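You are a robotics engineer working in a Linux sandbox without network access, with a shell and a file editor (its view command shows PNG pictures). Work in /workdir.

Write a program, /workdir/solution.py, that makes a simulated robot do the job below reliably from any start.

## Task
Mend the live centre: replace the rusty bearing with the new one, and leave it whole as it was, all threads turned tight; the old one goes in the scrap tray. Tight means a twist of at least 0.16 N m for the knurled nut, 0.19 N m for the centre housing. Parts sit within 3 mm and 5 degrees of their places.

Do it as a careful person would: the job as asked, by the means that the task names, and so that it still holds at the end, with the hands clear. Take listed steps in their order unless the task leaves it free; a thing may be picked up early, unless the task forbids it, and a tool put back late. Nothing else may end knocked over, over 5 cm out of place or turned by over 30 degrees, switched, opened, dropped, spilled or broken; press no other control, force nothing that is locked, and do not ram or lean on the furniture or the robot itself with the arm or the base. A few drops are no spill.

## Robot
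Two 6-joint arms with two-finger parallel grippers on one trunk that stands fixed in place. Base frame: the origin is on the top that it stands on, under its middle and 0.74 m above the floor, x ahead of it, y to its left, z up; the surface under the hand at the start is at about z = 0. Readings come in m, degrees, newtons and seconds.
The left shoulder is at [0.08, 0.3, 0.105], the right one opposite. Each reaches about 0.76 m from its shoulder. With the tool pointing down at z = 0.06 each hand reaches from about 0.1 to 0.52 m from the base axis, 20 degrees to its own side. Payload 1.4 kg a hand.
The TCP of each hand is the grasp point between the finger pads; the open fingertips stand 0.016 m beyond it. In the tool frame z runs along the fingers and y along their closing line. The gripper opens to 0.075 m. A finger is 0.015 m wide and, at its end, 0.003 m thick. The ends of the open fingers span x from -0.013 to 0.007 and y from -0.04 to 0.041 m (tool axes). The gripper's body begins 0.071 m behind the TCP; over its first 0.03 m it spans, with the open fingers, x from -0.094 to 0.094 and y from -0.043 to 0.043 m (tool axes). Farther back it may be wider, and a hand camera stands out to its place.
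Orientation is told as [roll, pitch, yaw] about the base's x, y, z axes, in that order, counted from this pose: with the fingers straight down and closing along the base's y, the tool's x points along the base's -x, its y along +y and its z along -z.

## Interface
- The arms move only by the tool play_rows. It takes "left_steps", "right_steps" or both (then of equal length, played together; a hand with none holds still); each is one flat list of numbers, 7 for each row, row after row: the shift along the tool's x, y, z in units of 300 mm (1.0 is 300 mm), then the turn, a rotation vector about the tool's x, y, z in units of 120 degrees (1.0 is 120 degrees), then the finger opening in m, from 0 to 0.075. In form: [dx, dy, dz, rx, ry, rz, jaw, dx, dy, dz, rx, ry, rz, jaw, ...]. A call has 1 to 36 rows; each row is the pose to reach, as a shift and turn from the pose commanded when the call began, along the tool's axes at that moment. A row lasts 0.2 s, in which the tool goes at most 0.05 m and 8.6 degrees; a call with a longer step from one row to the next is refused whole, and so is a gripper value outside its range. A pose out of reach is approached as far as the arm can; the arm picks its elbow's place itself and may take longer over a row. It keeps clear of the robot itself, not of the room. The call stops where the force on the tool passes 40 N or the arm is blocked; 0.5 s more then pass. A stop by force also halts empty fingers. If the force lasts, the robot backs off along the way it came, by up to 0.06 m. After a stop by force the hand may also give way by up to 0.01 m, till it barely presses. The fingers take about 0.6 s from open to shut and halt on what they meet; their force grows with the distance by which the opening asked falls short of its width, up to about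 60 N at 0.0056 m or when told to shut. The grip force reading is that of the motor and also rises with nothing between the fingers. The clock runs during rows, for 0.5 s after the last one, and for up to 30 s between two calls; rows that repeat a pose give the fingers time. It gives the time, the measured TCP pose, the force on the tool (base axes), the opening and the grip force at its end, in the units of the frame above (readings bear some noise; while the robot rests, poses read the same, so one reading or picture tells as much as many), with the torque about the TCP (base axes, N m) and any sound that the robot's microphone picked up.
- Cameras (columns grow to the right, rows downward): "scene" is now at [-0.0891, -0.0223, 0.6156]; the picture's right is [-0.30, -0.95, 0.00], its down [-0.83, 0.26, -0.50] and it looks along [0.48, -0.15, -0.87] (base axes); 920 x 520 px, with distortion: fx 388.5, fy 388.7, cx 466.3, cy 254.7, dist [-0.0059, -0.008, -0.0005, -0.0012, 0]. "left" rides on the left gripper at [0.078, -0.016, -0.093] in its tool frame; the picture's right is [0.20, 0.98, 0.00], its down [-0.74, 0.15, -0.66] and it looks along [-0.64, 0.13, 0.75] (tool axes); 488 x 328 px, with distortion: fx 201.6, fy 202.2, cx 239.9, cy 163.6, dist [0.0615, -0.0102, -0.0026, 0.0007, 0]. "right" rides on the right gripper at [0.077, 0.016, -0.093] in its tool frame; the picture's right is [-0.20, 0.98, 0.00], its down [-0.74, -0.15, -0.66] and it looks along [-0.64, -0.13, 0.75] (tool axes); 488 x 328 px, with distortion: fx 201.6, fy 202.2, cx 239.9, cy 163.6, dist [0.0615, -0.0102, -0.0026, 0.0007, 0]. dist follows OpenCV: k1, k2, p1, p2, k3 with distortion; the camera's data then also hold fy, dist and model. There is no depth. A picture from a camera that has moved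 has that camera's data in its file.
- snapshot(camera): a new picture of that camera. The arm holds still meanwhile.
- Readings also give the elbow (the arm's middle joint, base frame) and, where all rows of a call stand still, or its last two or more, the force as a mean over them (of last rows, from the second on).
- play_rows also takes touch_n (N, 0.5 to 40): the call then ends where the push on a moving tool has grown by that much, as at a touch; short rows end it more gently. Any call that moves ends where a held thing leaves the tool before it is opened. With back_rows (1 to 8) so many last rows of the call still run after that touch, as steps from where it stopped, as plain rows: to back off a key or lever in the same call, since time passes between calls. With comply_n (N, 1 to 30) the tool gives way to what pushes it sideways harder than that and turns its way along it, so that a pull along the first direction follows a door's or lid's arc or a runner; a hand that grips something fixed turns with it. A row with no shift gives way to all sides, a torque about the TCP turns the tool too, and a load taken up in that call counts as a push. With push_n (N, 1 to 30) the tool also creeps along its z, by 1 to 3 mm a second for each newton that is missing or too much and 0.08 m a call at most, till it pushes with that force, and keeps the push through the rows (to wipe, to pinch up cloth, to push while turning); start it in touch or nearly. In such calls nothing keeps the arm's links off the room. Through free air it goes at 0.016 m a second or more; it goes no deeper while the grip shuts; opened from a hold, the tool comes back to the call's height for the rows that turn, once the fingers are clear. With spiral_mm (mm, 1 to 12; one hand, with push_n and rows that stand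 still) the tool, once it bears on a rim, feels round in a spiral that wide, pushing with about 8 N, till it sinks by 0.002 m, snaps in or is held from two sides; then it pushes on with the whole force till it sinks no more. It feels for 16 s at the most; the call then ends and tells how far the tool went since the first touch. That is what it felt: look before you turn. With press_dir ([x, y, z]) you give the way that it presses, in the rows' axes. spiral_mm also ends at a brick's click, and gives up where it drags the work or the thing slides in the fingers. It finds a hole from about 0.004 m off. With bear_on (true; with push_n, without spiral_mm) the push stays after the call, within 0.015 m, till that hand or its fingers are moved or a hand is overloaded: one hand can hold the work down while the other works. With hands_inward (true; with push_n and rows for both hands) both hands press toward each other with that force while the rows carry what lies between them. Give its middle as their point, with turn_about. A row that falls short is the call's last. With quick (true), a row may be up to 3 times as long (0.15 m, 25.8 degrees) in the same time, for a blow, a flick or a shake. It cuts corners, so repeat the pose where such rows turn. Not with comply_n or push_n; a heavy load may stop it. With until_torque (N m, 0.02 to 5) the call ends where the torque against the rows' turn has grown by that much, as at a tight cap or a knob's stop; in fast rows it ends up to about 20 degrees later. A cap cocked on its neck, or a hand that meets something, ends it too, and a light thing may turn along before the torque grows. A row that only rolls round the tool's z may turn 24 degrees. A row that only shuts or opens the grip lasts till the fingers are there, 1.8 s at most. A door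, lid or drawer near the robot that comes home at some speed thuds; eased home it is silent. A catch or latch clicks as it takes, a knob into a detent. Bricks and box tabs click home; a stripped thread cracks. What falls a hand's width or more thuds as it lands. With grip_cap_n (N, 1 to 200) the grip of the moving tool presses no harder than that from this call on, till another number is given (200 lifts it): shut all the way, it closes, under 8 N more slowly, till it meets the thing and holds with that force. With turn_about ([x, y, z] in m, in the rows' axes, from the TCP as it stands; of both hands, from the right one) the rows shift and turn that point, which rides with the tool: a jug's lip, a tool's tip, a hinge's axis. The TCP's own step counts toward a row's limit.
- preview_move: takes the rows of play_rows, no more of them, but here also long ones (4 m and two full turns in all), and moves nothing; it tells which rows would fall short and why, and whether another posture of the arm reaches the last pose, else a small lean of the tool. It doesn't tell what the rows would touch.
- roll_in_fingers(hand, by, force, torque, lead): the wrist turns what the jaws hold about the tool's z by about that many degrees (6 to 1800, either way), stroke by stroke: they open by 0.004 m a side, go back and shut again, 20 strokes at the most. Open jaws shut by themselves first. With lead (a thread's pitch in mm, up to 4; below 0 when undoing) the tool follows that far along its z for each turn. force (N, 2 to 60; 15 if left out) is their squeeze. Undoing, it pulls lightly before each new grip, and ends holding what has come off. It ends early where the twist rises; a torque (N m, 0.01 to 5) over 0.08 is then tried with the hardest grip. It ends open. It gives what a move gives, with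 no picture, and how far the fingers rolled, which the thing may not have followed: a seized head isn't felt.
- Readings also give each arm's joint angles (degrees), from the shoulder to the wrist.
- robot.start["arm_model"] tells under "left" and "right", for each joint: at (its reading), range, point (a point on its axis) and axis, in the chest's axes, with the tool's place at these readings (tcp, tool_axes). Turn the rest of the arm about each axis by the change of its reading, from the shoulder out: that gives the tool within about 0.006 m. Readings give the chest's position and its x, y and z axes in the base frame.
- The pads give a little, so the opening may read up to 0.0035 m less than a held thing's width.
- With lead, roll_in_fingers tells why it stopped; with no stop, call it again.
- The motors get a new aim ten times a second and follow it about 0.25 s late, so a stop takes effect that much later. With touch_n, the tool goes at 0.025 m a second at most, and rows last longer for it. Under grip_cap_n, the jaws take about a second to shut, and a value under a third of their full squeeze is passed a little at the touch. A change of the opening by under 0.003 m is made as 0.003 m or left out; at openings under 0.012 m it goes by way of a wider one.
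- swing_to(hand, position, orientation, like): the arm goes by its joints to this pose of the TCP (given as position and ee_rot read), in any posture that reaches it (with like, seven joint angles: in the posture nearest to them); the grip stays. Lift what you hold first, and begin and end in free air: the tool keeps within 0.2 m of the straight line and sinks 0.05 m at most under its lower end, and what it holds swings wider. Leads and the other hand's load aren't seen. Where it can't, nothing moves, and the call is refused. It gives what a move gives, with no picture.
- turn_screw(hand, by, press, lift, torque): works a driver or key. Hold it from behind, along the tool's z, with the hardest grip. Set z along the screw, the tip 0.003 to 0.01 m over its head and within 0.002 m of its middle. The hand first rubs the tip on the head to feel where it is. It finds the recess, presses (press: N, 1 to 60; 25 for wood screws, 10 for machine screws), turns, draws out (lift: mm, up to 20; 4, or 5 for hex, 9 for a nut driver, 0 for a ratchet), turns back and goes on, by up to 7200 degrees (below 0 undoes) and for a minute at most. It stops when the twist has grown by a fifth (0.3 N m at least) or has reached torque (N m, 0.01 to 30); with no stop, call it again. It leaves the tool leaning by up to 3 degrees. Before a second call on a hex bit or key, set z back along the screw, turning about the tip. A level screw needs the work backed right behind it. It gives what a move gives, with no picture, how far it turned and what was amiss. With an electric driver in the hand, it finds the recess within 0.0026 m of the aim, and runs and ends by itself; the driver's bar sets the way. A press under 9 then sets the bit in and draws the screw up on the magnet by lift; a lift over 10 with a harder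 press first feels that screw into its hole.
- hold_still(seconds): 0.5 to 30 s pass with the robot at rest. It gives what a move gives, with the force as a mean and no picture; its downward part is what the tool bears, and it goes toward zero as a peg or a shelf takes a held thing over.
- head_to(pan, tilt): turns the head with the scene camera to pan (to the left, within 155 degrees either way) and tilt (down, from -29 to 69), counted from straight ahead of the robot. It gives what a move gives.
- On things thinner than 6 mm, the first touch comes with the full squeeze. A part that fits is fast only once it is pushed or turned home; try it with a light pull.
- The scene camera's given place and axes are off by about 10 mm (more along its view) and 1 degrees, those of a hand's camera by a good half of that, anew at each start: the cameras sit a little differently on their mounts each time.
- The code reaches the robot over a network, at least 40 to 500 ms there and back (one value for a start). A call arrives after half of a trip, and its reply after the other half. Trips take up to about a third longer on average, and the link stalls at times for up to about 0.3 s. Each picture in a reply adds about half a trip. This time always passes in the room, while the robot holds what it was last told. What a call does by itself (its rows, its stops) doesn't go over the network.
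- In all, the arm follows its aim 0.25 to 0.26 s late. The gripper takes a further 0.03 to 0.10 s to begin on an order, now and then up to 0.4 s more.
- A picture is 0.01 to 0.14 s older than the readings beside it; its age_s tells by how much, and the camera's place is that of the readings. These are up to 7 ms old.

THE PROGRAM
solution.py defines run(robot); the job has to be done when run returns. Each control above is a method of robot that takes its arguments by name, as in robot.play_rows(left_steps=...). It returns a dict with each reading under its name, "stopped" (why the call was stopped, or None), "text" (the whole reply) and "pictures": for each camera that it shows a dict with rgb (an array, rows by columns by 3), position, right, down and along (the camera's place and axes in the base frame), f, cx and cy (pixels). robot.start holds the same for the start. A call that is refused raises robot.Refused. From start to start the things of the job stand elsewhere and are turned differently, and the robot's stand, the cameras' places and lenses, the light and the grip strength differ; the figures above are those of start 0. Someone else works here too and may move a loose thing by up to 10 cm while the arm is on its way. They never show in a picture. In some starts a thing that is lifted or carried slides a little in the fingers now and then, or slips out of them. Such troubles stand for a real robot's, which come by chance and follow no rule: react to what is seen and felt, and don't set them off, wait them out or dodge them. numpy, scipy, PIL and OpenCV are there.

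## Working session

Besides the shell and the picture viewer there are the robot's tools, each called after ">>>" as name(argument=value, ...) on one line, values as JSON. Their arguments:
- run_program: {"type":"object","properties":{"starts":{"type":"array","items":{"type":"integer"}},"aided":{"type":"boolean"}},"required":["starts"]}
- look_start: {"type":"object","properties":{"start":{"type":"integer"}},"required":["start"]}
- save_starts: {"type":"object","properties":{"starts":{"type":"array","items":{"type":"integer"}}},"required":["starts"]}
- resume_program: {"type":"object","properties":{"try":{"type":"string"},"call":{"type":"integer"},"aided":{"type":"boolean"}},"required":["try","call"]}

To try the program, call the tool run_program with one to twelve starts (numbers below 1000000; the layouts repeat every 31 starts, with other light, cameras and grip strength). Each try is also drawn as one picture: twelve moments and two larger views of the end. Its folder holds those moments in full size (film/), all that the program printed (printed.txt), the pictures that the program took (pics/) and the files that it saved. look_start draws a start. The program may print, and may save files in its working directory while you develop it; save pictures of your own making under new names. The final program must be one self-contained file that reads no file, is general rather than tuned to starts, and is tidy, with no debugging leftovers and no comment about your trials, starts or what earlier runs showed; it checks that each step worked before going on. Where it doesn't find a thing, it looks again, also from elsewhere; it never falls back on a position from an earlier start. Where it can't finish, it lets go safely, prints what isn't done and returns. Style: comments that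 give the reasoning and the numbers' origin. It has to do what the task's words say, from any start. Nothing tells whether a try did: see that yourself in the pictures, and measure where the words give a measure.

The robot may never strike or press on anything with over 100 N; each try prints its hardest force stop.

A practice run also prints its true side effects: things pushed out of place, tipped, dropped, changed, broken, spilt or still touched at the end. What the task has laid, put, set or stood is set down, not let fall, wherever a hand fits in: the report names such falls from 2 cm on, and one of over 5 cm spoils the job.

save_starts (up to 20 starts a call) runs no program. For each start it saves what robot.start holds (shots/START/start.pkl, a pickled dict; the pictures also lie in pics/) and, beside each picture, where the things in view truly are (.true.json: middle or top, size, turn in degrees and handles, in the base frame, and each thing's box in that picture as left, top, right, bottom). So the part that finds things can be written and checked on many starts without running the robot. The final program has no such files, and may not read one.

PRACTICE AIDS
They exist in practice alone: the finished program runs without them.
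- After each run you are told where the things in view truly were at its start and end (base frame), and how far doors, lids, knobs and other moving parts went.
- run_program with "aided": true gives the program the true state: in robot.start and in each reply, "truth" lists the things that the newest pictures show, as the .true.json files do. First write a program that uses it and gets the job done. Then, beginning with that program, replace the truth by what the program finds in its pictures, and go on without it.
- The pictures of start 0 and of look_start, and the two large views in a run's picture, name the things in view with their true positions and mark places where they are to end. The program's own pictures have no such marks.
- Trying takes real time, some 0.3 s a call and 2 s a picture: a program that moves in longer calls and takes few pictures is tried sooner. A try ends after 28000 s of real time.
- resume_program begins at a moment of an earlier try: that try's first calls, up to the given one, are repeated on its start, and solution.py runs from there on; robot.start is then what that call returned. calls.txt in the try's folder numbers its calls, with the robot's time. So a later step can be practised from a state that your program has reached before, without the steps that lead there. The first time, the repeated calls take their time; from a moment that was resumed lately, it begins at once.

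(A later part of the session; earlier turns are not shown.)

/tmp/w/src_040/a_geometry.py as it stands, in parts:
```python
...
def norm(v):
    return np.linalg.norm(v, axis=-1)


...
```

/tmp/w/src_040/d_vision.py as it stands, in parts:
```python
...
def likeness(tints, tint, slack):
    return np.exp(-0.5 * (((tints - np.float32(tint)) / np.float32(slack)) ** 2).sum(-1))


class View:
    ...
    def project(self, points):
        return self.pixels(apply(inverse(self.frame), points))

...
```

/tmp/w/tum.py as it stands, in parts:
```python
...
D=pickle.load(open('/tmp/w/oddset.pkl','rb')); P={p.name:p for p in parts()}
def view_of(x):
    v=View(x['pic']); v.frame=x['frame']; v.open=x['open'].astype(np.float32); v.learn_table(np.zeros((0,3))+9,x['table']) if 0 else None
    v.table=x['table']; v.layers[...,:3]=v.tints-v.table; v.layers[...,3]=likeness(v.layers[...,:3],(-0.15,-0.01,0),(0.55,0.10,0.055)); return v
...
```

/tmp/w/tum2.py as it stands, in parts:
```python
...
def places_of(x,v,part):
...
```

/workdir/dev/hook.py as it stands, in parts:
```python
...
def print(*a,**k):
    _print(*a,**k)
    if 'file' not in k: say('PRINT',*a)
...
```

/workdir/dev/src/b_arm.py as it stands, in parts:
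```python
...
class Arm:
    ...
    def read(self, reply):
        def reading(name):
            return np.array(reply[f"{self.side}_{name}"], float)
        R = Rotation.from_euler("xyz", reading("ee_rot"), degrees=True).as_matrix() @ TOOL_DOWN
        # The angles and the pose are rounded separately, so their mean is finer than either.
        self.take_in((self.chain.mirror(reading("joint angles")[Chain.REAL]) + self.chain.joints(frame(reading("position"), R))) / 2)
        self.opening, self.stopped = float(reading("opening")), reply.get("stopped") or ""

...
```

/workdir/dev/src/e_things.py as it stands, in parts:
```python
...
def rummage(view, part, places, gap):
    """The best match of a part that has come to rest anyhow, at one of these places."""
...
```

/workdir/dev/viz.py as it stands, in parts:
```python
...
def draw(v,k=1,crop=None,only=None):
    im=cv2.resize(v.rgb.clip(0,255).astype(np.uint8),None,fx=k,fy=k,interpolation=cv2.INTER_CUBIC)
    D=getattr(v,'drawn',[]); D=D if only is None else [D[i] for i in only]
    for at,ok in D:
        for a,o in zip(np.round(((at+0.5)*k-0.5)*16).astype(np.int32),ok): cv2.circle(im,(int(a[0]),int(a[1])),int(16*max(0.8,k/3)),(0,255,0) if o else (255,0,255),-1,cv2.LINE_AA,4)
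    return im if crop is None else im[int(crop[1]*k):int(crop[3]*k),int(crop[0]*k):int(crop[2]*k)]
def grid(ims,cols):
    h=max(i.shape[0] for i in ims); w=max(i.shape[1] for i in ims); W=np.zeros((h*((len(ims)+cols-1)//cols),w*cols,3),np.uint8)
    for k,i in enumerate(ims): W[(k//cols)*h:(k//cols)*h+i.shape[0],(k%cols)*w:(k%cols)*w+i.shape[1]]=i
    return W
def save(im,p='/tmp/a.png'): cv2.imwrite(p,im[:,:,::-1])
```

```bash
cd /workdir; sed -n '331,$p' dev/src/g_job.py
```

```text
            say("  pulled", (arm.held_at - at) * 1000)  #DEV
            if arm.held_at[2] - at[2] > 0.005 + turned * PITCH / 2:
                return
            arm.held, part.mounted = None, True
            arm.grip(0.05)
        raise Trouble("it does not come off")

    def mount(self, arm, part):
        arm.whim, glanced = 0, np.zeros(3)
        # Where it strikes the shaft's end, the next tries go round about what the camera says, and
        # against the way in which it glanced off.
        for aside in np.r_[np.zeros((2, 3)), circle(0.1 * part.radius, 0, 3), circle(0.18 * part.radius, 0, 5)]:
            level = self.hover(arm, part)
            if level is None:
                break
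            target = self.seeming_axis(part, SHAFT_TOP) + aside - 0.4 * glanced
            arm.plumb(arm.grasp[:3, 3], target, 0.006 if part is self.nut else 0.01)
            self.check_hold(arm)
            glanced = np.clip(arm.held_at - target, -0.004, 0.004) * [1, 1, 0]
            say("  dipped to", (arm.held_at - self.seeming_axis(part, SHAFT_TOP)) * 1000)  #DEV
            if self.start_thread(arm) if part is self.nut else (
                    arm.held_at[2] < target[2] - 0.004 and self.slide_down(arm, part, level)):
                if not part.turns:
                    self.gauge(arm)
                part.mounted, part.turned = True, part.turns
                return self.let_go(arm, 0 if part.turns else SHAFT_TOP + 0.016 + TIP - arm.pose[2])
            print(f"The {part.name} did not go on; trying again.")
            arm.line(moved(level, 0.002 * UP, yaw=10 if part.turns else 0), step=0.012)
            self.check_hold(arm)
        self.park(arm, part)                # it sits badly in the fingers, and is taken afresh

    def hover(self, arm, part):
        """Holds a part 9 mm over the shaft; gives the pose that has it level there, if there is one."""
        for _ in range(3):
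            tilt = level_tilt(arm)
            ends = [self.seeming_axis(part, z) for z in (part.seat + part.turns * PITCH, SHAFT_TOP + 0.009)]
            try:
                level = placing(ends[1], arm.grasp[:3, 3], *self.stance(arm, ends, arm.grasp[:3, 3], ["shaft"], tilts=(tilt,), give=4))
            except Trouble as trouble:
                print(f"Held like this, {trouble}.")
                return None
            dip = atand(0.01, norm(self.fixture[:2] - arm.base))    # the shoulder tips it so far on the way down
            above = placing(ends[1], arm.grasp[:3, 3], level[3], tilt + dip)
            if not arm.at_shaft:
                self.go(arm, moved(above, 0.006 * UP))
            arm.at_shaft = True
            arm.line(above, rest=2)
            self.check_hold(arm)
            self.sight_held(arm, self.look(arm) if part is self.housing else self.sight_fixture(arm))
            off = arm.held_at - ends[1]
            if norm(off[:2]) < 0.005 and abs(off[2]) < 0.0035 and abs(level_tilt(arm) - tilt) < 3:
                break
        return placing(ends[1], arm.grasp[:3, 3], *level[3:])

    def slide_down(self, arm, part, level):
        """Lowers a part that is round the shaft; tells whether it has got to its seat."""
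        def at(z):
            return placing(self.seeming_axis(part, z), arm.grasp[:3, 3], *level[3:])

        def gets_to(z, within):
            """It may catch on an edge, and is then wriggled round."""
            for wriggle in (0.002, 0.0035, 0):
                self.check_hold(arm)
                say(f"  stage {z:.3f} residual {(arm.pose-at(z))[:3]*1000}")  #DEV
                if arm.pose[2] - at(z)[2] < within:
                    return True
                if wriggle:
                    pushing = at(max(arm.held_at[2] - 0.008, z - 0.004))
                    arm.follow([moved(pushing, by) for by in circle(wriggle, 0, 11, 0, 450)] + [pushing, at(z - 0.002)], rest=1)
            return False

        seat = part.seat + part.turns * PITCH
        # Short stages keep the push small if it jams: the arm gives about 1 mm for each newton.
        for z in np.arange(arm.held_at[2] - 0.018, seat + 0.004, -0.02):
            arm.line(at(z), step=0.008, rest=1)
            if not gets_to(z, 0.007):
                return False
        arm.touch_down(at(seat), 0.012)
        return gets_to(seat, 0.005)

    def start_thread(self, arm):
        """Turns the nut forward under the push that it has; if it has caught, a light pull does not lift it."""
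        arm.line(moved(arm.pose, -0.003 * UP, yaw=-45))
        low = arm.pose
        arm.line(moved(low, 0.007 * UP), rest=1)
        self.check_hold(arm)
        say(f"  pull: rose {(arm.pose[2]-low[2])*1000:.1f}")  #DEV
        return arm.pose[2] - low[2] < 0.002

    # -- threads

    def hold_height(self, part):
        """The TCP's height for turning: low on the housing's shank, on nearly all of the nut."""
        return part.seat + np.clip(part.turned, 0, part.turns) * PITCH + (0.114 if part is self.housing else 0.001 + TIP)

    def swing(self, part):
        """The widest clear range of yaw for turning a part, and the tilt for it."""
        arm, yaws, best = self.arm, np.arange(-125, 126, 5), (0, 0, 0, 0)
        heights = self.hold_height(part) + PITCH * (np.array([[0], [part.turns + 1]]) - part.turned)
        # Close to its base the arm cannot hold the hand quite upright; a lean costs less than short strokes.
        for tilt, lean in lattice((0, 8, 16, 24) if part is self.housing else (0, 5, 10), (0.5, 2, 3.5)):
            poses = stack(*self.fixture[:2], heights, arm.bearing_to(self.fixture) + yaws, tilt)
            clear = (clearance(arm, poses, self.blocks(arm, ["shaft"]), lean) > 0.008).all(0)
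            for run in np.split(np.arange(len(yaws)), np.flatnonzero(np.diff(clear)) + 1):
                if clear[run[0]]:
                    low, high = yaws[run[[0, -1]]]
                    best = max(best, (min(high - low, 150) - 2 * tilt - 30 * (lean - 0.5), low, high, tilt))
        say("  swing", np.array(best))  #DEV
        if best[0] < 20:
            raise Trouble("the hand has no room to turn it")
        return best[1:]

    def sweep_to(self, part, yaw, tilt, rise=0.0, pace=23):
        """Rows that turn the hand about the shaft, to a yaw that is counted from the arm's line."""
        here, bearing = self.arm.pose, self.arm.bearing_to(self.fixture)
        there = np.r_[self.on_axis(self.hold_height(part) + rise), bearing + yaw, tilt]
        here[3] = bearing + wrap(here[3] - bearing)
        n = int(norm((there - here)[3:]) / pace + norm((there - here)[:3]) / 0.02) + 1
        return here + np.r_[np.arange(1, n), n - 0.25, n][:, None] / n * (there - here)

    def wind(self, part, yaw, tilt):
        """Opens the fingers and turns them back round the part."""
        arm, rows = self.arm, self.sweep_to(part, yaw, tilt)
        arm.follow(rows, jaw=part.width + 0.018, rest=1)
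        say("  wound off", (arm.pose - rows[-1])[:3] * 1000)  #DEV
        arm.settle(rows[-1], 0.004)

    def turn(self, part, yaw, tilt, rise=0.0, pace=23, **options):
        """Turns the gripped part; gives the turns that the hand made."""
        arm, bearing = self.arm, self.arm.bearing_to(self.fixture)
        first, before = wrap(arm.pose[3] - bearing), part.turned
        part.turned += (yaw - first) / 360
        rows = self.sweep_to(part, yaw, tilt, rise, pace)
        rows[:, :3] = rows[-1, :3]          # on the axis from the first row on
        done = arm.follow(rows, **options)
        turned = wrap(arm.pose[3] - bearing) - first
        part.turned = before + (turned - np.clip(turned, -3, 3)) / 360      # 3 degrees go in wind-up
        say(f"  stroke turned {part.turned:.2f} by {turned:.0f}", arm.stopped)  #DEV
        if not arm.has(part) or not done and "torque" not in arm.stopped:
            raise Trouble("the fingers lost it in turning")
        return part.turned - before

    def stroke(self, part, first, last, tilt, grip, **options):
        """Winds to the first yaw, grips and turns to the last; tells whether the twist stopped it."""
        self.wind(part, first, tilt)
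        self.arm.shut_on(part, grip)
        self.turn(part, last, tilt, **options)
        return "torque" in self.arm.stopped

    def reach_round(self, part):
        """Lowers the open fingers round a threaded part, and looks at the fixture."""
        arm = self.arm
        if norm(arm.pose[:2] - self.fixture[:2]) > 0.02:
            self.go(arm, self.over_shaft(part), jaw=0.055)
        low, high, tilt = self.swing(part)
        yaw = arm.bearing_to(self.fixture) + np.clip(0, low, high)
        arm.line(np.r_[self.on_axis(self.hold_height(part)), yaw, tilt], jaw=max(arm.jaw, 0.05), rest=1)
        self.sight_fixture(arm)

    def unscrew(self, part, until):
        """Undoes a thread up to so many turns; gives the swing."""
        low, high, tilt = self.swing(part)
        while part.turned < until - 0.05:
            self.stroke(part, max(low, high - 360 * (until - part.turned) - 3), high, tilt, HARD_GRIP)
        return low, high, tilt

    def tighten(self, part):
        """Runs a part down until the twist stops the hand, and then once more in a slow stroke."""
        self.reach_round(part)
        arm, (low, high, tilt) = self.arm, self.swing(part)
        grip = SLIP_TWIST / (0.38 * part.width) + 3     # the grip comes out 3 N under its cap
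        middle, tight = (low + high) / 2, False
        for _ in range(int((part.turned + 2.5) * 360 / (high - low)) + 1):      # a thread may catch late
            tight = (self.stroke(part, high, low, tilt, grip * (1.3 if part.turned < -1 else 1), until_torque=TIGHT)
                     and self.stroke(part, min(middle + 20, high), max(middle - 20, low), tilt, grip, pace=3, until_torque=TIGHT))
            if tight:
                break
        arm.grip(0.05)
        self.reach_round(part)
        if not tight or part.turned > 1.7:  # 2.5 mm short of its seat
            part.turned = part.turned if tight else part.turns
            part.sure = False
            raise Trouble("it sticks on its thread" if tight else "it turns without getting tight")
        part.turned = 0
        arm.line(np.r_[self.on_axis(0.237 if part is self.housing else 0.158), arm.pose[3:]])
        print(f"The {part.name} is tight.")

    def give_up(self, trouble):
        print(f"Not done: {trouble}.")
        for step in (self.recover, lambda: [self.park(arm, arm.held) for arm in self.arms if arm.held], lambda: self.stow(*self.arms)):
            try:
                step()
            except (Trouble, self.robot.Refused) as further:
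                print(f"In letting go: {further}.")


def run(robot):
    job = Job(robot)
    try:
        job.mend()
        print("The live centre is mended.")
    except (Trouble, robot.Refused) as trouble:
        job.give_up(trouble)
```

```bash
cd /workdir; cat dev/hook.py dev/build.py dev/dry.py dev/inject.py dev/x12.py /tmp/w/tum3.py dev/ed.py
```

```text
# ---- development harness
import pickle as _pk, time as _time, traceback as _tb, copy as _copy
np.set_printoptions(precision=2,suppress=True,linewidth=220)
_OUT=[None]; _LAST={'clock':0,'n':0,'truth':None,'pic':0}
def say(*a):
    if _OUT[0] is None: _OUT[0]=open('out.txt','w')
    print(*a,file=_OUT[0],flush=True)
_print=print
def print(*a,**k):
    _print(*a,**k)
    if 'file' not in k: say('PRINT',*a)
def _pack(r):
    r=dict(r); r['pictures']={k:{**v,'rgb':cv2.imencode('.png',v['rgb'])[1]} for k,v in (r.get('pictures') or {}).items()}; return r
def _unpack(r):
    r=dict(r); r['pictures']={k:{**v,'rgb':cv2.imdecode(v['rgb'],-1)} for k,v in r['pictures'].items()}; return r
def truth(name):
    for t in _LAST['truth'] or []:
        if name in t['name']: return t
_VIEWS=[]
def keep_view(v,name):
    flush_views(); _VIEWS.append((v,f"v{_LAST['n']:03d}_{name}.jpg"))
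def flush_views():
    import os,sys; sys.path.insert(0,'/workdir/dev'); import viz
    os.makedirs('views',exist_ok=True)
    while _VIEWS:
        v,n=_VIEWS.pop(); viz.save(viz.draw(v,2),'views/'+n)
def tint_of(view,shape,placed):
    px=view.pixels(apply(shape.facing(placed),shape.spots)); ok=view.shows(px)
    return 'tint '+str(np.median(view.sample(view.layers,px)[ok],0)[:3]) if ok.any() else ''
def check_held(arm):
    key={'knurled nut':'nut','green seal':'seal','red bearing':'red','distance ring':'distance','thrust race':'thrust','brass spacer':'brass'}.get(arm.held.name,arm.held.name); t=truth(key)
    if t:
        M=arm.tool@arm.grasp; c=M[:3,3]+M[:3,2]*arm.held.height/2; say('  held est-true mm',(c-t['centre'])*1000,'tilt est',round(np.degrees(np.arccos(M[2,2])),1),'true',t['tilt'])
class Logged:
    def __init__(s,robot,write=True):
        s.robot=robot; s.start=robot.start; s.Refused=robot.Refused; s.f=open('log.pkl','wb') if write else None; s.keep('start',{},robot.start); s.seen={}
    def keep(s,name,kw,r):
        if s.f: _pk.dump((name,kw,_pack(r)),s.f); s.f.flush()
        if r.get('truth'): _LAST['truth']=r['truth']
    def __getattr__(s,name):
        def call(**kw):
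            try: r=getattr(s.robot,name)(**kw)
            except s.Refused as e:
                say('   REFUSED',name,str(e)[:300])
                if s.f: _pk.dump((name,kw,{'refused':str(e),'pictures':{}}),s.f)
                raise
            s.keep(name,kw,r); _LAST['n']+=1; _LAST['clock']=r.get('clock',_LAST['clock'])
            extra=[l for l in r['text'].split('\n') if l and not l.startswith(('left_','right_','clock','chest','head pan','truth','right joints allow','left joints allow','stops so far'))]
            side='left' if 'left_steps' in kw or kw.get('hand')=='left' else 'right'
            if name=='snapshot': say(f"    #{_LAST['n']} snapshot {kw['camera']}")
            elif side+'_position' in r: say(f"    #{_LAST['n']} t={r['clock']} {name[:5]} {side[0]} n={len(kw.get(side+'_steps',[]))//7} p={(np.array(r[side+'_position'])*1000).round(1).tolist()} e={r[side+'_ee_rot']} F={r[side+'_contact_force']} Tz={r[side+'_ft_torque'][2]} o={r[side+'_opening']} g={r[side+'_grip_force']}",extra or '')
            for t in r.get('truth') or []:
                if 'centre' in t:
                    v=(t['centre'],t.get('tilt')); o=s.seen.get(t['name'])
                    if o is None or np.abs(np.subtract(o[0],v[0])).max()>0.0011 or abs((o[1] or 0)-(v[1] or 0))>1:
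                        s.seen[t['name']]=v; say(f"        T {t['name']} {t['centre']} tilt {t.get('tilt')} z {t.get('foot_top_z')}")
            return r
        return call
_run=run
def run(robot):
    t=_time.time(); c=_time.process_time()
    try: _run(Logged(robot))
    except Exception: say(_tb.format_exc()); raise
    finally: flush_views(); say('END sim',_LAST['clock'],'calls',_LAST['n'],'real',round(_time.time()-t),'cpu',round(_time.process_time()-c))
"""build.py final | dev [extra.py]: joins dev/src/*.py into solution.py"""
import sys,glob,re
mode=sys.argv[1]; out=''
for f in sorted(glob.glob('/workdir/dev/src/[a-z]_*.py')):
    s=open(f).read(); s=re.sub(r'^from [a-z]_\w+ import \*\n','',s,flags=re.M)
    if mode=='final': s=re.sub(r'^.*#DEV\n','',s,flags=re.M)
    out+=s
if mode!='final':
    for f in sys.argv[2:]: out+='\n\n'+open(f).read()
    out+='\n\n'+open('/workdir/dev/hook.py').read()
open('/workdir/solution.py','w').write(out); compile(out,'solution.py','exec'); print(len(out.splitlines()),'lines')
"""Kinematic dry run of the whole job: python3 dev/dry.py [-v] starts..."""
import sys,glob,pickle,json,time,builtins,traceback; sys.path[:0]=['/workdir/dev','/workdir/dev/src']
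from logs import load
V='-v' in sys.argv; 
builtins.say=(lambda *a:print(*a)) if V else (lambda *a:None); builtins.keep_view=lambda *a:None; builtins.tint_of=lambda *a:''; builtins.check_held=lambda a:None
import g_job,b_arm
from g_job import *
np.set_printoptions(precision=3,suppress=True,linewidth=200)
class Robot:
    class Refused(Exception): pass
    def __init__(s,k):
        d=sorted(glob.glob(f'/workdir/runs/017_start{k}')+glob.glob(f'/workdir/runs/019_start{k}')+glob.glob(f'/workdir/runs/020_start{k}')+glob.glob(f'/workdir/runs/02[3-9]_start{k}'))
        for x in d[::-1]:
            L=load(x); P=[l[2] for l in L if l[0]=='snapshot' and 'scene' in l[2]['pictures']]
            if P: break
        s.start=L[0][2]; s.pic=P[0]; s.k=k
    def head_to(s,**k): pass
    def snapshot(s,**k): return s.pic
class FV:
    layers=np.ones((2,2,4))
    def project(s,p): return p
    def sample(s,im,p): return np.ones(len(p))
J=[None]; S={}
def follow(arm,q,jaw=None,rest=0,load=None,**o):
    job=J[0]; poses=arm.placed(q,arm.error)[:,:3,3]; n=len(q)
    arm.stopped=''
    if 'until_torque' in o and J[0].now.turned<0: arm.stopped='torque'; return False
    dense=np.vstack([np.linspace(a,b,5)[1:] for a,b in zip([arm.q,*q],q)])
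    near=[p for p in job.parts if p.spot is not None and norm(poses[:,:2]-p.spot[:2]).min()<0.01]
    w=near+(['shaft'] if norm(poses[:,:2]-job.fixture[:2]).max()<0.04 else [])+(['tray'] if job.tray is not None and norm(poses[:,:2]-job.tray[:2]).max()<0.03 else [])
    bl=job.blocks(arm,w); c,r=body(arm,dense); D=distances(c,bl)-r[:,None]; k=np.unravel_index(D.argmin(),D.shape)
    sc=self_clearance(arm,dense).min(); lim=np.minimum(dense-arm.chain.limits[0],arm.chain.limits[1]-dense).min(0)
    who=[f.name for f in traceback.extract_stack() if f.filename.endswith(('g_job.py','f_bench.py'))][2:] or ['stow']
    S['rows']+=n+rest+4; S['calls']+=1
    if D.min()<0.006 or sc<0.001 or lim.min()<1.5: S['warn'].append(f"{S['step']} {'/'.join(who)} room {D.min()*1000:.0f} (start {D[0].min()*1000:.0f}) ball {k[1]} block {k[2]} self {sc*1000:.0f} lim j{lim.argmin()+1} {lim.min():.1f}")
    if job.housing.spot is not None and job.housing not in w: S['hous']=min(S['hous'],(distances(c,job.housing.blocks(job.housing.spot))-r[:,None]).min())
    arm.q=q[-1]; arm.aim=arm.q; arm.way=np.zeros(6); arm.miss=np.zeros(6)
    if jaw is not None: arm.jaw=float(np.ravel(jaw)[-1])
    if load is not None: arm.load=load
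    return True
Arm.steer=follow; Arm.has=lambda s,p,slid=0:s.jaw==0
def touch(s,pose,beyond=0): s.line(pose,step=0.008,rest=1); return 0.0
Arm.touch_down=touch
class Dry(Job):
    def look(s,arm): S['looks']+=1; return FV()
    def sight_fixture(s,arm): arm.calibrated=True; return s.look(arm)
    def sight_held(s,*a): return True
    def sight_taken(s,*a): pass
    def sight_mounted(s,part,view,*a): return np.zeros(3)
    def watch(s): pass
    def gauge(s,arm): pass
    def is_bare(s,*a): return True
    def sight_loose(s,arm,part): s.look(arm); return True
    def spy_tray(s,view): return True if isinstance(view,FV) else Job.spy_tray(s,view)
    def map_table(s):
        Job.map_table(s)
        if s.robot.k==0: s.tray=np.array([0.15,-0.49,0,92])
    def start_thread(s,*a): return True
    def stroke(s,part,first,last,*a,**k):
        s.now=part; t=part.turned; r=Job.stroke(s,part,first,last,*a,**k)
        if r: part.turned=0
        return r
    def swing(s,part):
        r=Job.swing(s,part); S['swing'][part.name[:3]]=tuple(map(int,r)); return r
    def carry(s,part,put):
        S['step']=f'{part.name}:{put.__name__}'; return Job.carry(s,part,put)
    def recover(s): raise RuntimeError('recover')
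    def set_down(s,arm,part,spot,*a):
        S['spots'].append((part.name[:3],arm.side[0],*(spot[:2]*1000).round().astype(int).tolist())); Job.set_down(s,arm,part,spot,*a)
if __name__=='__main__':
  for k in [int(a) for a in sys.argv[1:] if a!='-v'] or range(31):
    S.update(rows=0,calls=0,looks=0,warn=[],step='',swing={},hous=9,spots=[]); t=time.time()
    job=J[0]=Dry(Robot(k)); g_job.print=(lambda *a: print('   ',*a) if 'is tight' not in a[0] else None)
    try: job.mend(); res='ok'
    except Exception as e: res=f"FAIL {S['step']} {e} "+' '.join(f'{f.name}:{f.lineno}' for f in traceback.extract_tb((e.__context__ or e).__traceback__))
    print(k,job.arm and job.arm.side,res,f"t~{S['rows']*0.2:.0f} calls {S['calls']} looks {S['looks']} cpu {time.time()-t:.0f} swing {S['swing']} hous {S['hous']*1000:.0f} {[x for x in S['spots'] if x[0] in('cen','new','rus')]}")
    if V: print(S['spots'])
    for w in S['warn'][:(99 if V else 4)]: print('      ',w)
KEY={'knurled nut':'nut','green seal':'seal','red bearing':'red','distance ring':'distance','thrust race':'thrust','brass spacer':'brass','centre housing':'housing'}
def true_of(part): return truth(KEY.get(part.name,part.name))
def upset(job,arm,part,kind,rng):
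    """puts the held part into an odd pose"""
    global TILTS
    say('INJECT',part.name,kind)
    if kind=='lie':
        for _ in range(40):
            spots,strain=job.free_spots([arm],0.09); spot=spots[rng.integers(len(spots))]
            try:
                yaw,tilt=job.stance(arm,spot+np.outer([0.002,0.06],UP),arm.grasp[:3,3],tilts=(level_tilt(arm),),yaws=np.array([rng.uniform(-50,50)]))
                d=about(2,yaw)[:,0]*rng.choice([1,-1]); ends=spot+np.outer([0.05,0.1,0.15],d)
                if norm(ends[:,None]-job.free).min(1).max()<0.012 and distances(ends+0.01*UP,job.blocks(arm)).min()>0.05 and clearance(arm,placing(spot+0.07*d+0.12*UP,TCP,yaw,tilt)[None],job.blocks(arm))[0]>0.01: break
            except Trouble: pass
        job.go(arm,placing(spot+0.05*UP,arm.grasp[:3,3],yaw,tilt),rest=1); arm.line(placing(spot,arm.grasp[:3,3],yaw,tilt),load=0,rest=1)
        arm.grip(0.0,grip_cap_n=12); arm.line(moved(arm.pose,0.065*d-0.008*UP),step=0.01); arm.held=None; arm.grip(0.07); arm.line(moved(arm.pose,0.08*UP),rest=8)
    elif kind=='edge':
        Job.park(job,arm,part); keep=TILTS; TILTS=(-33,-30,-27,-24,-20); lt=job.least_tilt; job.least_tilt=lambda:0
        try: job.take_up(part,arm)
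        finally: TILTS=keep; job.least_tilt=lt
        arm=job.arm if job.arm.held else job.helper
        for _ in range(60):
            spots,strain=job.free_spots([arm],0.04); spot=spots[rng.integers(len(spots))]
            try: yaw,tilt=job.stance(arm,spot+np.outer([0.016,0.06],UP),arm.grasp[:3,3],tilts=(47,),yaws=np.array([rng.uniform(-70,70)])); break
            except Trouble: pass
        job.go(arm,placing(spot+0.06*UP,arm.grasp[:3,3],yaw,tilt),rest=1); job.set_down(arm,part,spot,yaw,tilt)
    else:
        for _ in range(60):
            if kind=='plate':
                p=rng.uniform(-1,1,2)*np.add(PLATE,0.012)
                if (np.abs(p)<np.add(CLAMP,part.radius*0.7)).all(): continue
                spot=job.fixture[:3]+about(2,job.fixture[3])@np.r_[p,0.04 if (np.abs(p)<np.add(CLAMP,part.radius)).all() else 0.018]
            elif kind=='tray': spot=job.tray[:3]*[1,1,0]+about(2,job.tray[3])@np.r_[rng.uniform(-1,1,2)*np.add(TRAY,0.008),0.033]
            elif kind=='ring':
                o=[p for p in job.parts[1:] if p.spot is not None]; spot=o[rng.integers(len(o))].spot+about(2,rng.uniform(0,360))@[rng.uniform(0.012,0.024),0,0.022]
            elif kind=='mast': spot=about(2,rng.uniform(-110,110))@[rng.uniform(0.066,0.08),0,0.004]
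            elif kind=='foot': spot=np.r_[rng.uniform(0.01,0.11),np.sign(arm.base[1])*rng.uniform(0.165,0.185),0.004]
            try: yaw,tilt=job.stance(arm,spot+np.outer([0,0.04],UP),arm.grasp[:3,3],tilts=TILTS+(40,46)); break
            except Trouble: pass
        job.go(arm,placing(spot+0.04*UP,arm.grasp[:3,3],yaw,tilt),rest=1); arm.line(placing(spot,arm.grasp[:3,3],yaw,tilt),rest=1); job.let_go(arm,0.04)
    part.spot=None; return arm
KEY={'knurled nut':'nut','green seal':'seal','red bearing':'red','distance ring':'distance','thrust race':'thrust','brass spacer':'brass','centre housing':'housing'}
def true_of(part): return truth(KEY.get(part.name,part.name))
def upset(job,arm,part,kind,rng):
    """puts the held part into an odd pose"""
    global TILTS
    say('INJECT',part.name,kind)
    if kind=='lie':
        for _ in range(40):
            spots,strain=job.free_spots([arm],0.09); spot=spots[rng.integers(len(spots))]
            try:
                yaw,tilt=job.stance(arm,spot+np.outer([0.002,0.06],UP),arm.grasp[:3,3],tilts=(level_tilt(arm),),yaws=np.array([rng.uniform(-50,50)]))
                d=about(2,yaw)[:,0]*rng.choice([1,-1]); ends=spot+np.outer([0.05,0.1,0.15],d)
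                if norm(ends[:,None]-job.free).min(1).max()<0.012 and distances(ends+0.01*UP,job.blocks(arm)).min()>0.05 and clearance(arm,placing(spot+0.07*d+0.12*UP,TCP,yaw,tilt)[None],job.blocks(arm))[0]>0.01: break
            except Trouble: pass
        job.go(arm,placing(spot+0.05*UP,arm.grasp[:3,3],yaw,tilt),rest=1); arm.line(placing(spot,arm.grasp[:3,3],yaw,tilt),load=0,rest=1)
        arm.grip(0.0,grip_cap_n=12); arm.line(moved(arm.pose,0.065*d-0.008*UP),step=0.01); arm.held=None; arm.grip(0.07); arm.line(moved(arm.pose,0.08*UP),rest=8)
    elif kind=='edge':
        Job.park(job,arm,part); keep=TILTS; TILTS=(-33,-30,-27,-24,-20); lt=job.least_tilt; job.least_tilt=lambda:0
        try: job.take_up(part,arm)
        finally: TILTS=keep; job.least_tilt=lt
        arm=job.arm if job.arm.held else job.helper
        for _ in range(60):
            spots,strain=job.free_spots([arm],0.04); spot=spots[rng.integers(len(spots))]
            try: yaw,tilt=job.stance(arm,spot+np.outer([0.016,0.06],UP),arm.grasp[:3,3],tilts=(47,),yaws=np.array([rng.uniform(-70,70)])); break
            except Trouble: pass
        job.go(arm,placing(spot+0.06*UP,arm.grasp[:3,3],yaw,tilt),rest=1); job.set_down(arm,part,spot,yaw,tilt)
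    else:
        for _ in range(60):
            if kind=='plate':
                p=rng.uniform(-1,1,2)*np.add(PLATE,0.012)
                if (np.abs(p)<np.add(CLAMP,part.radius*0.7)).all(): continue
                spot=job.fixture[:3]+about(2,job.fixture[3])@np.r_[p,0.04 if (np.abs(p)<np.add(CLAMP,part.radius)).all() else 0.018]
            elif kind=='tray': spot=job.tray[:3]*[1,1,0]+about(2,job.tray[3])@np.r_[rng.uniform(-1,1,2)*np.add(TRAY,0.008),0.033]
            elif kind=='ring':
                o=[p for p in job.parts[1:] if p.spot is not None]; spot=o[rng.integers(len(o))].spot+about(2,rng.uniform(0,360))@[rng.uniform(0.012,0.024),0,0.022]
            elif kind=='mast': spot=about(2,rng.uniform(-110,110))@[rng.uniform(0.066,0.08),0,0.004]
            elif kind=='foot': spot=np.r_[rng.uniform(0.01,0.11),np.sign(arm.base[1])*rng.uniform(0.165,0.185),0.004]
            try: yaw,tilt=job.stance(arm,spot+np.outer([0,0.04],UP),arm.grasp[:3,3],tilts=TILTS+(40,46)); break
            except Trouble: pass
        job.go(arm,placing(spot+0.04*UP,arm.grasp[:3,3],yaw,tilt),rest=1); arm.line(placing(spot,arm.grasp[:3,3],yaw,tilt),rest=1); job.let_go(arm,0.04)
    part.spot=None; return arm
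class Collect(Job):
    def park(s,arm,part,taker=None):
        kind='lie' if part is s.housing else s.kinds.pop()
        if kind=='tray' and (s.tray is None or s.scrapper() is not arm): kind='edge'
        try: arm=upset(s,arm,part,kind,s.rng)
        except Trouble as e: say('inject failed',e); s.recover(); return Job.park(s,arm,part) if arm.held else None
        v=s.survey(); t=true_of(part); s.note(part,kind,'head',v,t)
        if not t: return
        for whim in (-45,40):
            arm.whim=whim; c=np.array(t['centre'])+np.r_[s.rng.uniform(-0.012,0.012,2),0]; at=np.array([0.01,0,0.12 if part is s.housing else 0.06])
            try: s.go(arm,placing(c,at,*s.stance(arm,[c],at,tilts=TILTS,give=15)),jaw=0.055,rest=1)
            except Trouble: continue
            v=s.look(arm); s.note(part,kind,'hand',v,true_of(part) or t)
        arm.whim=0
        if part is s.housing: s.extra=[block(t['centre'],radius=0.085,top=0.05)]
        else: part.spot=np.array(t['centre'])
    extra=[]
    def blocks(s,*a,**k): return Job.blocks(s,*a,**k)+s.extra
    def watch(s): pass
    def note(s,part,kind,cam,v,t):
        s.data.append(dict(name=part.name,kind=kind,cam=cam,n=_LAST['n'],frame=v.frame,open=v.open.astype(np.uint8),table=v.table,truth=t,fixture=s.fixture,tray=s.tray,leaflet=s.leaflet,others={p.name:p.spot for p in s.parts if p.spot is not None and p is not part}))
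        _pk.dump(s.data,open('odd.pkl','wb')); say('NOTE',part.name,kind,cam,t)
def run(robot):
    job=Collect(robot); job.data=[]; job.rng=np.random.default_rng(int(abs(robot.start['right_position'][0])*1e5)); job.kinds=list(job.rng.permutation(['edge']*4+['plate']*2+['tray','ring']))
    job.map_table(); job.calibrate(job.arm)
    for part in (job.housing,job.nut,*job.rings,job.rusty,job.new):
        try: job.carry(part,job.park)
        except Trouble as e: say('skip',e)
exec(open('/tmp/w/tum.py').read().split('def tumbled_shape')[0])
src=open('/tmp/w/tum2.py').read(); exec('from scipy.spatial import cKDTree\n'+src[src.index('FREE={}'):src.rindex("if __name__")].replace('<0.075','<0.1').replace("if h: bl","if h and part.reversible: bl"))
ims=[]
for i,x in enumerate(D):
    t=x['truth']
    if not t or sys.argv[1] not in x['name']: continue
    v=view_of(x); part=P[x['name']]; c=np.array(t['centre']); t0=time.time(); places=places_of(x,v,part)
    if not len(places): continue
    up=sweep(v,part.shape(),np.c_[places,places[:,2]],[0.003,0.003,0.001,1],gap=2.5 if x['cam']=='hand' else 1.5)
    m=rummage(v,part,places,2.5 if x['cam']=='hand' else 1.5); M=part.lying(m.values); tl=np.degrees(np.arccos(abs(M[2,2])))
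    e=(M[:3,3]+M[:3,2]*part.height/2-c)*1000
    print(i,x['cam'],x['name'][:6],'up %.2f'%up.merit,'%3.0f'%(norm(up.values[:2]-c[:2])*1000),'| tumbled',str(m)[:26],'err',e,'tilt',round(tl),t['tilt'],'z %.0f'%(m.values[2]*1000),f'{time.time()-t0:.1f}s')
def sub(f,a,b):
    p='/workdir/dev/src/'+f; s=open(p).read(); assert s.count(a)==1,(f,a,s.count(a)); open(p,'w').write(s.replace(a,b))
def between(f,a,b,new):
    p='/workdir/dev/src/'+f; s=open(p).read(); assert s.count(a)==1,(f,a,s.count(a)); i=s.index(a); j=s.index(b,i) if b else len(s); open(p,'w').write(s[:i]+new+s[j:])
```

```bash
cd /workdir; cat dev/replay.py dev/logs.py dev/viz.py /tmp/w/l4.py; ls runs | tail -40
```

```text
"""Replays a run's own solution.py against its log.  replay(dir, patch) : patch(ns) may wrap things."""
import sys,os,pickle,cv2,numpy as np,tempfile
class Refused(Exception): pass
class Done(BaseException): pass
def entries(d):
    f=open(d.rstrip('/')+'/log.pkl','rb')
    while True:
        try: n,kw,r=pickle.load(f)
        except Exception: return
        r['pictures']={k:{**v,'rgb':cv2.imdecode(v['rgb'],-1)} for k,v in r['pictures'].items()}; yield n,kw,r
class Fake:
    Refused=Refused
    def __init__(s,d,ns): s.it=entries(d); s.start=next(s.it)[2]; s.ns=ns; s.n=0; s.last=s.start; ns['_LAST']['truth']=s.start.get('truth')
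    def __getattr__(s,name):
        def call(**kw):
            try: n,k,r=next(s.it)
            except StopIteration: raise Done()
            assert n==name,(n,name,s.n)
            for key in k:
                if key.endswith('_steps'): assert len(k[key])==len(kw[key]) and np.allclose(k[key],kw[key],atol=1e-5),('diverged',s.n)
            if 'refused' in r: raise Refused(r['refused'])
            s.n+=1; s.last=r; s.ns['_LAST']['n']=s.n
            if r.get('truth'): s.ns['_LAST']['truth']=r['truth']
            return r
        return call
def replay(d,patch=None,quiet=True):
    import types
    mod=types.ModuleType('sol'); sys.modules['sol']=mod; ns=mod.__dict__
    exec(compile(open(d+'/solution.py').read(),d+'/solution.py','exec'),ns)
    if quiet: ns['say']=lambda *a:None; ns['print']=lambda *a,**k:None
    ns['keep_view']=lambda *a:None
    fake=Fake(d,ns); ns['FAKE']=fake
    if patch: patch(ns)
    try: ns['_run'](fake)
    except Done: pass
    return ns
import pickle,cv2,glob
def load(d):
    f=open(d.rstrip('/')+'/log.pkl','rb'); L=[]
    while True:
        try: n,kw,r=pickle.load(f)
        except Exception: return L
        r['pictures']={k:{**v,'rgb':cv2.imdecode(v['rgb'],-1)} for k,v in r['pictures'].items()}; L.append((n,kw,r))
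import cv2, numpy as np
def draw(v,k=1,crop=None,only=None):
    im=cv2.resize(v.rgb.clip(0,255).astype(np.uint8),None,fx=k,fy=k,interpolation=cv2.INTER_CUBIC)
    D=getattr(v,'drawn',[]); D=D if only is None else [D[i] for i in only]
    for at,ok in D:
        for a,o in zip(np.round(((at+0.5)*k-0.5)*16).astype(np.int32),ok): cv2.circle(im,(int(a[0]),int(a[1])),int(16*max(0.8,k/3)),(0,255,0) if o else (255,0,255),-1,cv2.LINE_AA,4)
    return im if crop is None else im[int(crop[1]*k):int(crop[3]*k),int(crop[0]*k):int(crop[2]*k)]
def grid(ims,cols):
    h=max(i.shape[0] for i in ims); w=max(i.shape[1] for i in ims); W=np.zeros((h*((len(ims)+cols-1)//cols),w*cols,3),np.uint8)
    for k,i in enumerate(ims): W[(k//cols)*h:(k//cols)*h+i.shape[0],(k%cols)*w:(k%cols)*w+i.shape[1]]=i
    return W
def save(im,p='/tmp/a.png'): cv2.imwrite(p,im[:,:,::-1])
import sys,pickle,builtins; sys.path[:0]=['/workdir/dev','/workdir/dev/src']
builtins.say=lambda *a:None
from g_job import *
class R: start=pickle.load(open('/workdir/shots/4/start.pkl','rb'))
J=Job(R); J.fixture=np.array([0.212,-0.156,0,-45.]); J.leaflet=np.array([3,0,0,0.]); J.wall=block((5,5))
for p in J.parts: p.mounted=False
def blocks(arm):
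    b=J.blocks(arm); del b[4]; other=J.other(arm); return b+[block(other.base-[0.06,0],(0.06,0),0.045,0.7,bottom=0.1)]
T=np.array([-40,-34,-30,-20,-10,0,10,20,30,40,46]); Y=np.arange(-115,116,10)
c=np.array([float(sys.argv[1]),float(sys.argv[2]),0])
for arm in J.arms[::-1]:
  print(arm.side,'bearing',arm.bearing_to(c))
  rows=[]
  for offs in ([(0,0)],[(x,y) for x in (-0.004,0,0.004) for y in (-0.004,0,0.004)]):
    arm.span=0.047; yaw,tilt=lattice(Y,T).T; ab=arm.bearing_to(c)+yaw
    r=np.max([clearance(arm,placing(c+np.outer([0.002,0.03],UP),TIPS_POINT+[*o,0],ab[:,None],tilt[:,None]),blocks(arm),3).min(-1) for o in offs],0).reshape(len(Y),-1); rows.append(r)
  print('     ',*[f'{t:3d}' for t in T],'  |',*[f'{t:3d}' for t in T])
  for i,y in enumerate(Y): print(f'{y:5d}',*[f'{max(v*1000,-99):3.0f}' for v in rows[0][i]],'  |',*[f'{max(v*1000,-99):3.0f}' for v in rows[1][i]])
032_start102
032_start103
032_start104
032_start35
032_start50
032_start55
032_start61
032_start68
032_start69
032_start72
032_start75
033_start4
034_start4
035_start4
035_start9
036_start4
036_start9
037_start35
037_start55
037_start61
037_start66
037_start69
037_start77
037_start81
037_start86
037_start90
037_start92
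037_start97
037_start99
038_start4
039_start4
039_start9
040_start1
040_start10
040_start12
040_start13
040_start16
040_start2
040_start5
040_start7
```

```bash
cd /workdir; cat /tmp/w/tum.py | sed -n 1,30p; sed -n '/FREE={}/,$p' /tmp/w/tum2.py; python3 /tmp/w/tum3.py housing
```

```text
import sys,pickle,builtins,time,numpy as np,cv2
sys.path[:0]=['/workdir/dev','/workdir/dev/src']
builtins.say=lambda *a:None
from e_things import *; import viz
np.set_printoptions(precision=2,suppress=True,linewidth=200)
D=pickle.load(open('/tmp/w/oddset.pkl','rb')); P={p.name:p for p in parts()}
def view_of(x):
    v=View(x['pic']); v.frame=x['frame']; v.open=x['open'].astype(np.float32); v.learn_table(np.zeros((0,3))+9,x['table']) if 0 else None
    v.table=x['table']; v.layers[...,:3]=v.tints-v.table; v.layers[...,3]=likeness(v.layers[...,:3],(-0.15,-0.01,0),(0.55,0.10,0.055)); return v
def tumbled_shape(s):
    r,h=s.radius-BEVEL,s.height/2
    bore=0.0053 if s.turns else 0.0077
    face=[arc(s.band[1],h,0,330,12,HUE),arc(s.band[0],h,0,315,8,HUE,(-1,0))] if s.band and not s.drop else [arc(bore,h,0,330,12,ANY),arc(r,h,-70,70,5,ANY)]
    def outline(eye): return np.vstack([arc(r,-h,-80,80,14,ANY),arc(r,h,100,260,14,ANY),flanks(eye,r,-h,h,3,ANY),*face])
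    spots=circle(np.mean(s.band),h,12) if s.band else circle((r+BORE)/2,0,12)
    return Shape(outline,spots,s.tint,(0.95,0.3,0.15),round=True)
def lying(part,v):
    lean=np.degrees(norm(v[...,3:5]))
    R=Rotation.from_rotvec((v[...,[3,4,4]]*[1,1,0]).reshape(-1,3)).as_matrix().reshape(v.shape[:-1]+(3,3))
    return frame(v[...,:3]+UP*(part.radius*np.abs(sind(lean))+part.height/2*np.abs(cosd(lean)))[...,None],R)
def tumbled(view,part):
    def place(v):
        M=inverse(view.frame)@lying(part,v)
        M[...,:3,1:3]*=-np.sign((M[...,:3,2]*M[...,:3,3]).sum(-1))[...,None,None]
        return M
    return place
LEANS=np.vstack([np.zeros((1,3))]+[circle(np.radians(t),0,n) for t,n in ((18,6),(36,10),(54,14),(72,18))]+[circle(np.pi/2,0,12,0,165)])[:,:2]
def rummage(view,part,places,gap,keep=4,NP=250):
    shape,place=tumbled_shape(part),tumbled(view,part)
    like=likeness(view.layers[...,:3],shape.tint,shape.slack)*view.open
FREE={}
def free_of(run):
    if run not in FREE:
        v=view_of(next(y for y in D if y['run']==run and y['cam']=='head')); spots = lattice(np.arange(-0.15, 0.5, 0.015), np.arange(-0.75, 0.75, 0.015), [0]); around = np.vstack([circle(r, 0, 12) for r in (0.01, 0.028, 0.045)])
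        FREE[run]=spots[v.sample(v.layers[..., 3], v.project(spots[:, None] + around)).min(1) > 0.55]
    return FREE[run]
def places_of(x,v,part):
    places=lattice(np.arange(-0.2,0.6,0.003),np.arange(-0.8,0.8,0.003),[0]); places=places[v.shows(v.project(places+0.008*UP))]
    f=x['fixture']; L=x['leaflet']
    places=places[(cKDTree(free_of(x['run'])).query(places)[0]<0.075)|(norm(places-f[:3])<0.1)|(norm(places[:,:2]-(x['tray'] if x['tray'] is not None else f)[:2])<0.1)]
    if x['cam']=='hand': places=places[norm(places-v.frame[:3,3])<0.35]
    bl=[*MAST,block((0.06,0.3),FOOT,0,FOOT_TOP),block((0.06,-0.3),FOOT,0,FOOT_TOP),block(f,radius=0.024,top=0.13)]
    for n,o in x['others'].items(): bl+=P[n].blocks(o*[1,1,0])
    h=next((y['truth'] for y in D if y['run']==x['run'] and 'hous' in y['name']),None)
    if h: bl.append(block(h['centre'],radius=0.09,top=0.16 if h['tilt']==0 else 0.05))
    eye=v.frame[:3,3]; rays=places[:,None]+0.008*UP+(eye-places)[:,None]*(np.arange(0,0.15,0.015)/eye[2]).clip(max=1)[:,None]
    bl.append(block(L,LEAFLET,0,LEAFLET_TOP,L[3],LEAFLET_LEAN))
    return places[distances(rays,bl).min((1,2))>0] if len(places) else places
if __name__=='__main__':
  mode=sys.argv[1]; ims=[]; R=[]
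  for i,x in enumerate(D):
    t=x['truth']
    if x['cam']!=sys.argv[2] or 'hous' in x['name'] or not t: continue
    odd=not(t['tilt'] in(0,180) and t['centre'][2]<0.008)
    if mode=='odd' and not odd: continue
    v=view_of(x); part=P[x['name']]; c=np.array(t['centre']); t0=time.time()
    places=places_of(x,v,part)
    if mode=='false': places=places[norm(places[:,:2]-c[:2])>0.04]
    if mode=='false' and i%2: continue
    if not len(places): continue
    m=rummage(v,part,places,2.5 if x['cam']=='hand' else 1.5); M=lying(part,m.values); tl=np.degrees(np.arccos(abs(M[2,2])))
    e=(M[:3,3]-c)*1000
    if mode=='odd' and (norm(e)>8 or m.merit<0.65 or x['cam']=='hand' and abs(tl-min(t['tilt'],180-t['tilt']))>12) or mode=='false' and m.merit>0.5: print(i,x['name'][:6],str(m)[:26],'err',e,'tilt',round(tl),t['tilt'],f'{time.time()-t0:.1f}s')
    R.append((m.merit,m.outline,m.contrast,m.colour,norm(e)))
    if mode=='false' and m.merit<0.5: continue
    k=2 if x['cam']=='hand' else 4
    p=v.project(M[None,:3,3])[0]; im=viz.draw(v,k,only=[v.best]); im=cv2.getRectSubPix(im,(168,168),tuple(map(float,p*k)))
    cv2.putText(im,f"{i} {x['name'][:3]} {m.merit:.2f} {tl:.0f}/{t['tilt']}",(2,12),0,0.45,(255,255,0),1); ims.append(im)
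  print(len(R),np.percentile(R,[10,50,90],axis=0))
  if ims: viz.save(viz.grid(ims,10),f'/tmp/{mode}_{sys.argv[2]}.png')
0 head centre up 0.51 514 | tumbled [0.40: o0.40 c0.30 t0.90]  err [-149.56 -194.8     7.32] tilt 81 90 z -4 1.3s
1 hand centre up 0.17  23 | tumbled [0.80: o0.80 c0.76 t0.69]  err [ 3.06  4.53 -1.04] tilt 88 90 z -3 0.7s
2 hand centre up 0.18   3 | tumbled [0.74: o0.74 c0.69 t0.73]  err [ 0.31  8.15 -1.19] tilt 88 90 z -3 0.8s
25 head centre up 0.96   0 | tumbled [0.33: o0.33 c0.38 t0.89]  err [-238.77  808.91  -51.66] tilt 86 0 z -2 1.1s
26 hand centre up 0.68   5 | tumbled [0.36: o0.36 c0.31 t0.49]  err [ 35.97  12.77 -53.33] tilt 89 0 z 0 0.6s
27 hand centre up 0.18 101 | tumbled [0.44: o0.44 c0.39 t0.68]  err [-22.     6.85 -53.29] tilt 88 0 z -1 0.8s
46 head centre up 0.25 147 | tumbled [0.32: o0.32 c0.36 t0.86]  err [-302.34  173.13    9.76] tilt 82 90 z -0 1.1s
47 hand centre up 0.15   6 | tumbled [0.78: o0.78 c0.73 t0.77]  err [ 3.23 -5.94  0.12] tilt 88 90 z -3 0.7s
48 hand centre up 0.14 171 | tumbled [0.69: o0.69 c0.69 t0.77]  err [ 6.47 -3.5   0.51] tilt 89 90 z -0 0.7s
73 head centre up 0.28 341 | tumbled [0.29: o0.29 c0.34 t0.89]  err [-103.53 -403.93    3.06] tilt 85 90 z -0 1.1s
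74 hand centre up 0.21 217 | tumbled [0.69: o0.69 c0.73 t0.70]  err [-1.46 -0.51 -2.29] tilt 89 90 z -3 0.7s
75 hand centre up 0.14 215 | tumbled [0.70: o0.70 c0.69 t0.73]  err [-1.85 -1.87 -0.76] tilt 89 90 z -1 0.8s
97 head centre up 0.86   2 | tumbled [0.40: o0.40 c0.40 t0.74]  err [  8.83  -7.84 -54.4 ] tilt 89 0 z -1 1.1s
98 hand centre up 0.61   4 | tumbled [0.29: o0.29 c0.27 t0.51]  err [ -1.98   3.31 -47.92] tilt 85 0 z 0 0.7s
99 hand centre up 0.62   4 | tumbled [0.43: o0.43 c0.39 t0.53]  err [ -5.05  -7.64 -55.18] tilt 90 0 z -1 0.8s
121 head centre up 0.29 140 | tumbled [0.36: o0.36 c0.39 t0.88]  err [-293.82  248.16    2.29] tilt 87 90 z -1 1.1s
122 hand centre up 0.33 150 | tumbled [0.76: o0.76 c0.71 t0.71]  err [-0.47 -4.05 -0.2 ] tilt 88 90 z -2 0.7s
123 hand centre up 0.07  26 | tumbled [0.68: o0.68 c0.68 t0.75]  err [ 3.12 -3.41 -1.33] tilt 88 90 z -3 0.7s
148 head centre up 0.33 234 | tumbled [0.35: o0.35 c0.39 t0.85]  err [-294.11  197.56   -0.96] tilt 89 90 z -2 1.1s
149 hand centre up 0.08  28 | tumbled [0.75: o0.75 c0.72 t0.75]  err [ 3.68 -4.26  0.76] tilt 87 90 z -2 0.7s
150 hand centre up 0.19  12 | tumbled [0.77: o0.77 c0.73 t0.74]  err [ 4.06 -4.46  1.44] tilt 87 90 z -2 0.8s
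172 head centre up 0.36 184 | tumbled [0.35: o0.35 c0.37 t0.85]  err [ 113.63 -225.43   -2.89] tilt 90 90 z -3 1.0s
173 hand centre up 0.11  21 | tumbled [0.74: o0.74 c0.68 t0.69]  err [-0.99 -3.92  0.55] tilt 89 90 z 0 0.6s
174 hand centre up 0.15   5 | tumbled [0.79: o0.79 c0.76 t0.72]  err [ 0.15 -1.15  1.29] tilt 90 90 z 2 0.8s
```

```bash
cd /workdir; cat > /tmp/w/tum4.py <<'EOF'
exec(open('/tmp/w/tum3.py').read().split('ims=[]\nfor')[0])
ims=[]
for i in (0,46,73,121,148,172):
    x=D[i]; t=x['truth']; v=view_of(x); part=P[x['name']]; c=np.array(t['centre']); places=places_of(x,v,part)
    print(i,'nearest place',norm(places[:,:2]-c[:2]).min(), t)
    like = likeness(v.layers[..., :3], part.tint, (0.5,0.3,0.15)) * v.open
    near=places[norm(places[:,:2]-c[:2])<0.04]
    m=rummage(v,part,near,1.5); print('  near',m)
    p=v.project(c[None])[0]
    im=viz.draw(v,3,only=[]); a=cv2.getRectSubPix(im,(400,300),tuple(map(float,p*3)))
    l=cv2.resize((like*255).astype(np.uint8),None,fx=3,fy=3); b=cv2.getRectSubPix(l,(400,300),tuple(map(float,p*3)))
    ims+=[a,np.dstack([b]*3)]
viz.save(viz.grid(ims,4),'/tmp/a.png')
EOF
python3 /tmp/w/tum4.py housing
```

```text
0 nearest place 0.0014142135623719581 {'name': 'centre housing', 'centre': [0.263, 0.512, 0.024], 'size': [0.047, 0.047, 0.156], 'yaw': 84.0, 'tilt': 90, 'foot_top_z': [-0.007, 0.054]}
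  near [0.84: o0.84 c0.70 t0.56] [0.2756, 0.5093, -0.0002, -0.1137, -1.531]
46 nearest place 0.0009999999999997788 {'name': 'centre housing', 'centre': [0.415, -0.493, 0.024], 'size': [0.047, 0.047, 0.156], 'yaw': 95.0, 'tilt': 90, 'foot_top_z': [-0.001, 0.048]}
  near [0.84: o0.84 c0.65 t0.70] [0.4, -0.4943, 0.0044, -0.1318, 1.5608]
73 nearest place 0.0014142135623728116 {'name': 'centre housing', 'centre': [0.219, 0.11, 0.024], 'size': [0.047, 0.047, 0.156], 'yaw': 175.0, 'tilt': 90, 'foot_top_z': [-0.007, 0.054]}
  near [0.77: o0.77 c0.69 t0.67] [0.2173, 0.0951, -0.0009, -1.5817, 0.1401]
121 nearest place 0.0009999999999994458 {'name': 'centre housing', 'centre': [0.41, -0.572, 0.024], 'size': [0.047, 0.047, 0.156], 'yaw': 46.0, 'tilt': 90, 'foot_top_z': [-0.007, 0.054]}
  near [0.80: o0.80 c0.60 t0.85] [0.396, -0.5574, -0.0017, 1.1272, 1.101]
148 nearest place 5.978733960281817e-16 {'name': 'centre housing', 'centre': [0.412, -0.518, 0.024], 'size': [0.047, 0.047, 0.156], 'yaw': 83.0, 'tilt': 90, 'foot_top_z': [-0.006, 0.054]}
  near [0.83: o0.83 c0.61 t0.72] [0.3988, -0.5171, -0.0001, 0.1871, 1.5492]
172 nearest place 0.001414213562372586 {'name': 'centre housing', 'centre': [0.341, -0.46, 0.024], 'size': [0.047, 0.047, 0.156], 'yaw': 64.0, 'tilt': 90, 'foot_top_z': [-0.009, 0.056]}
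  near [0.66: o0.66 c0.62 t0.72] [0.33, -0.4565, -0.0017, 0.758, 1.3541]
```

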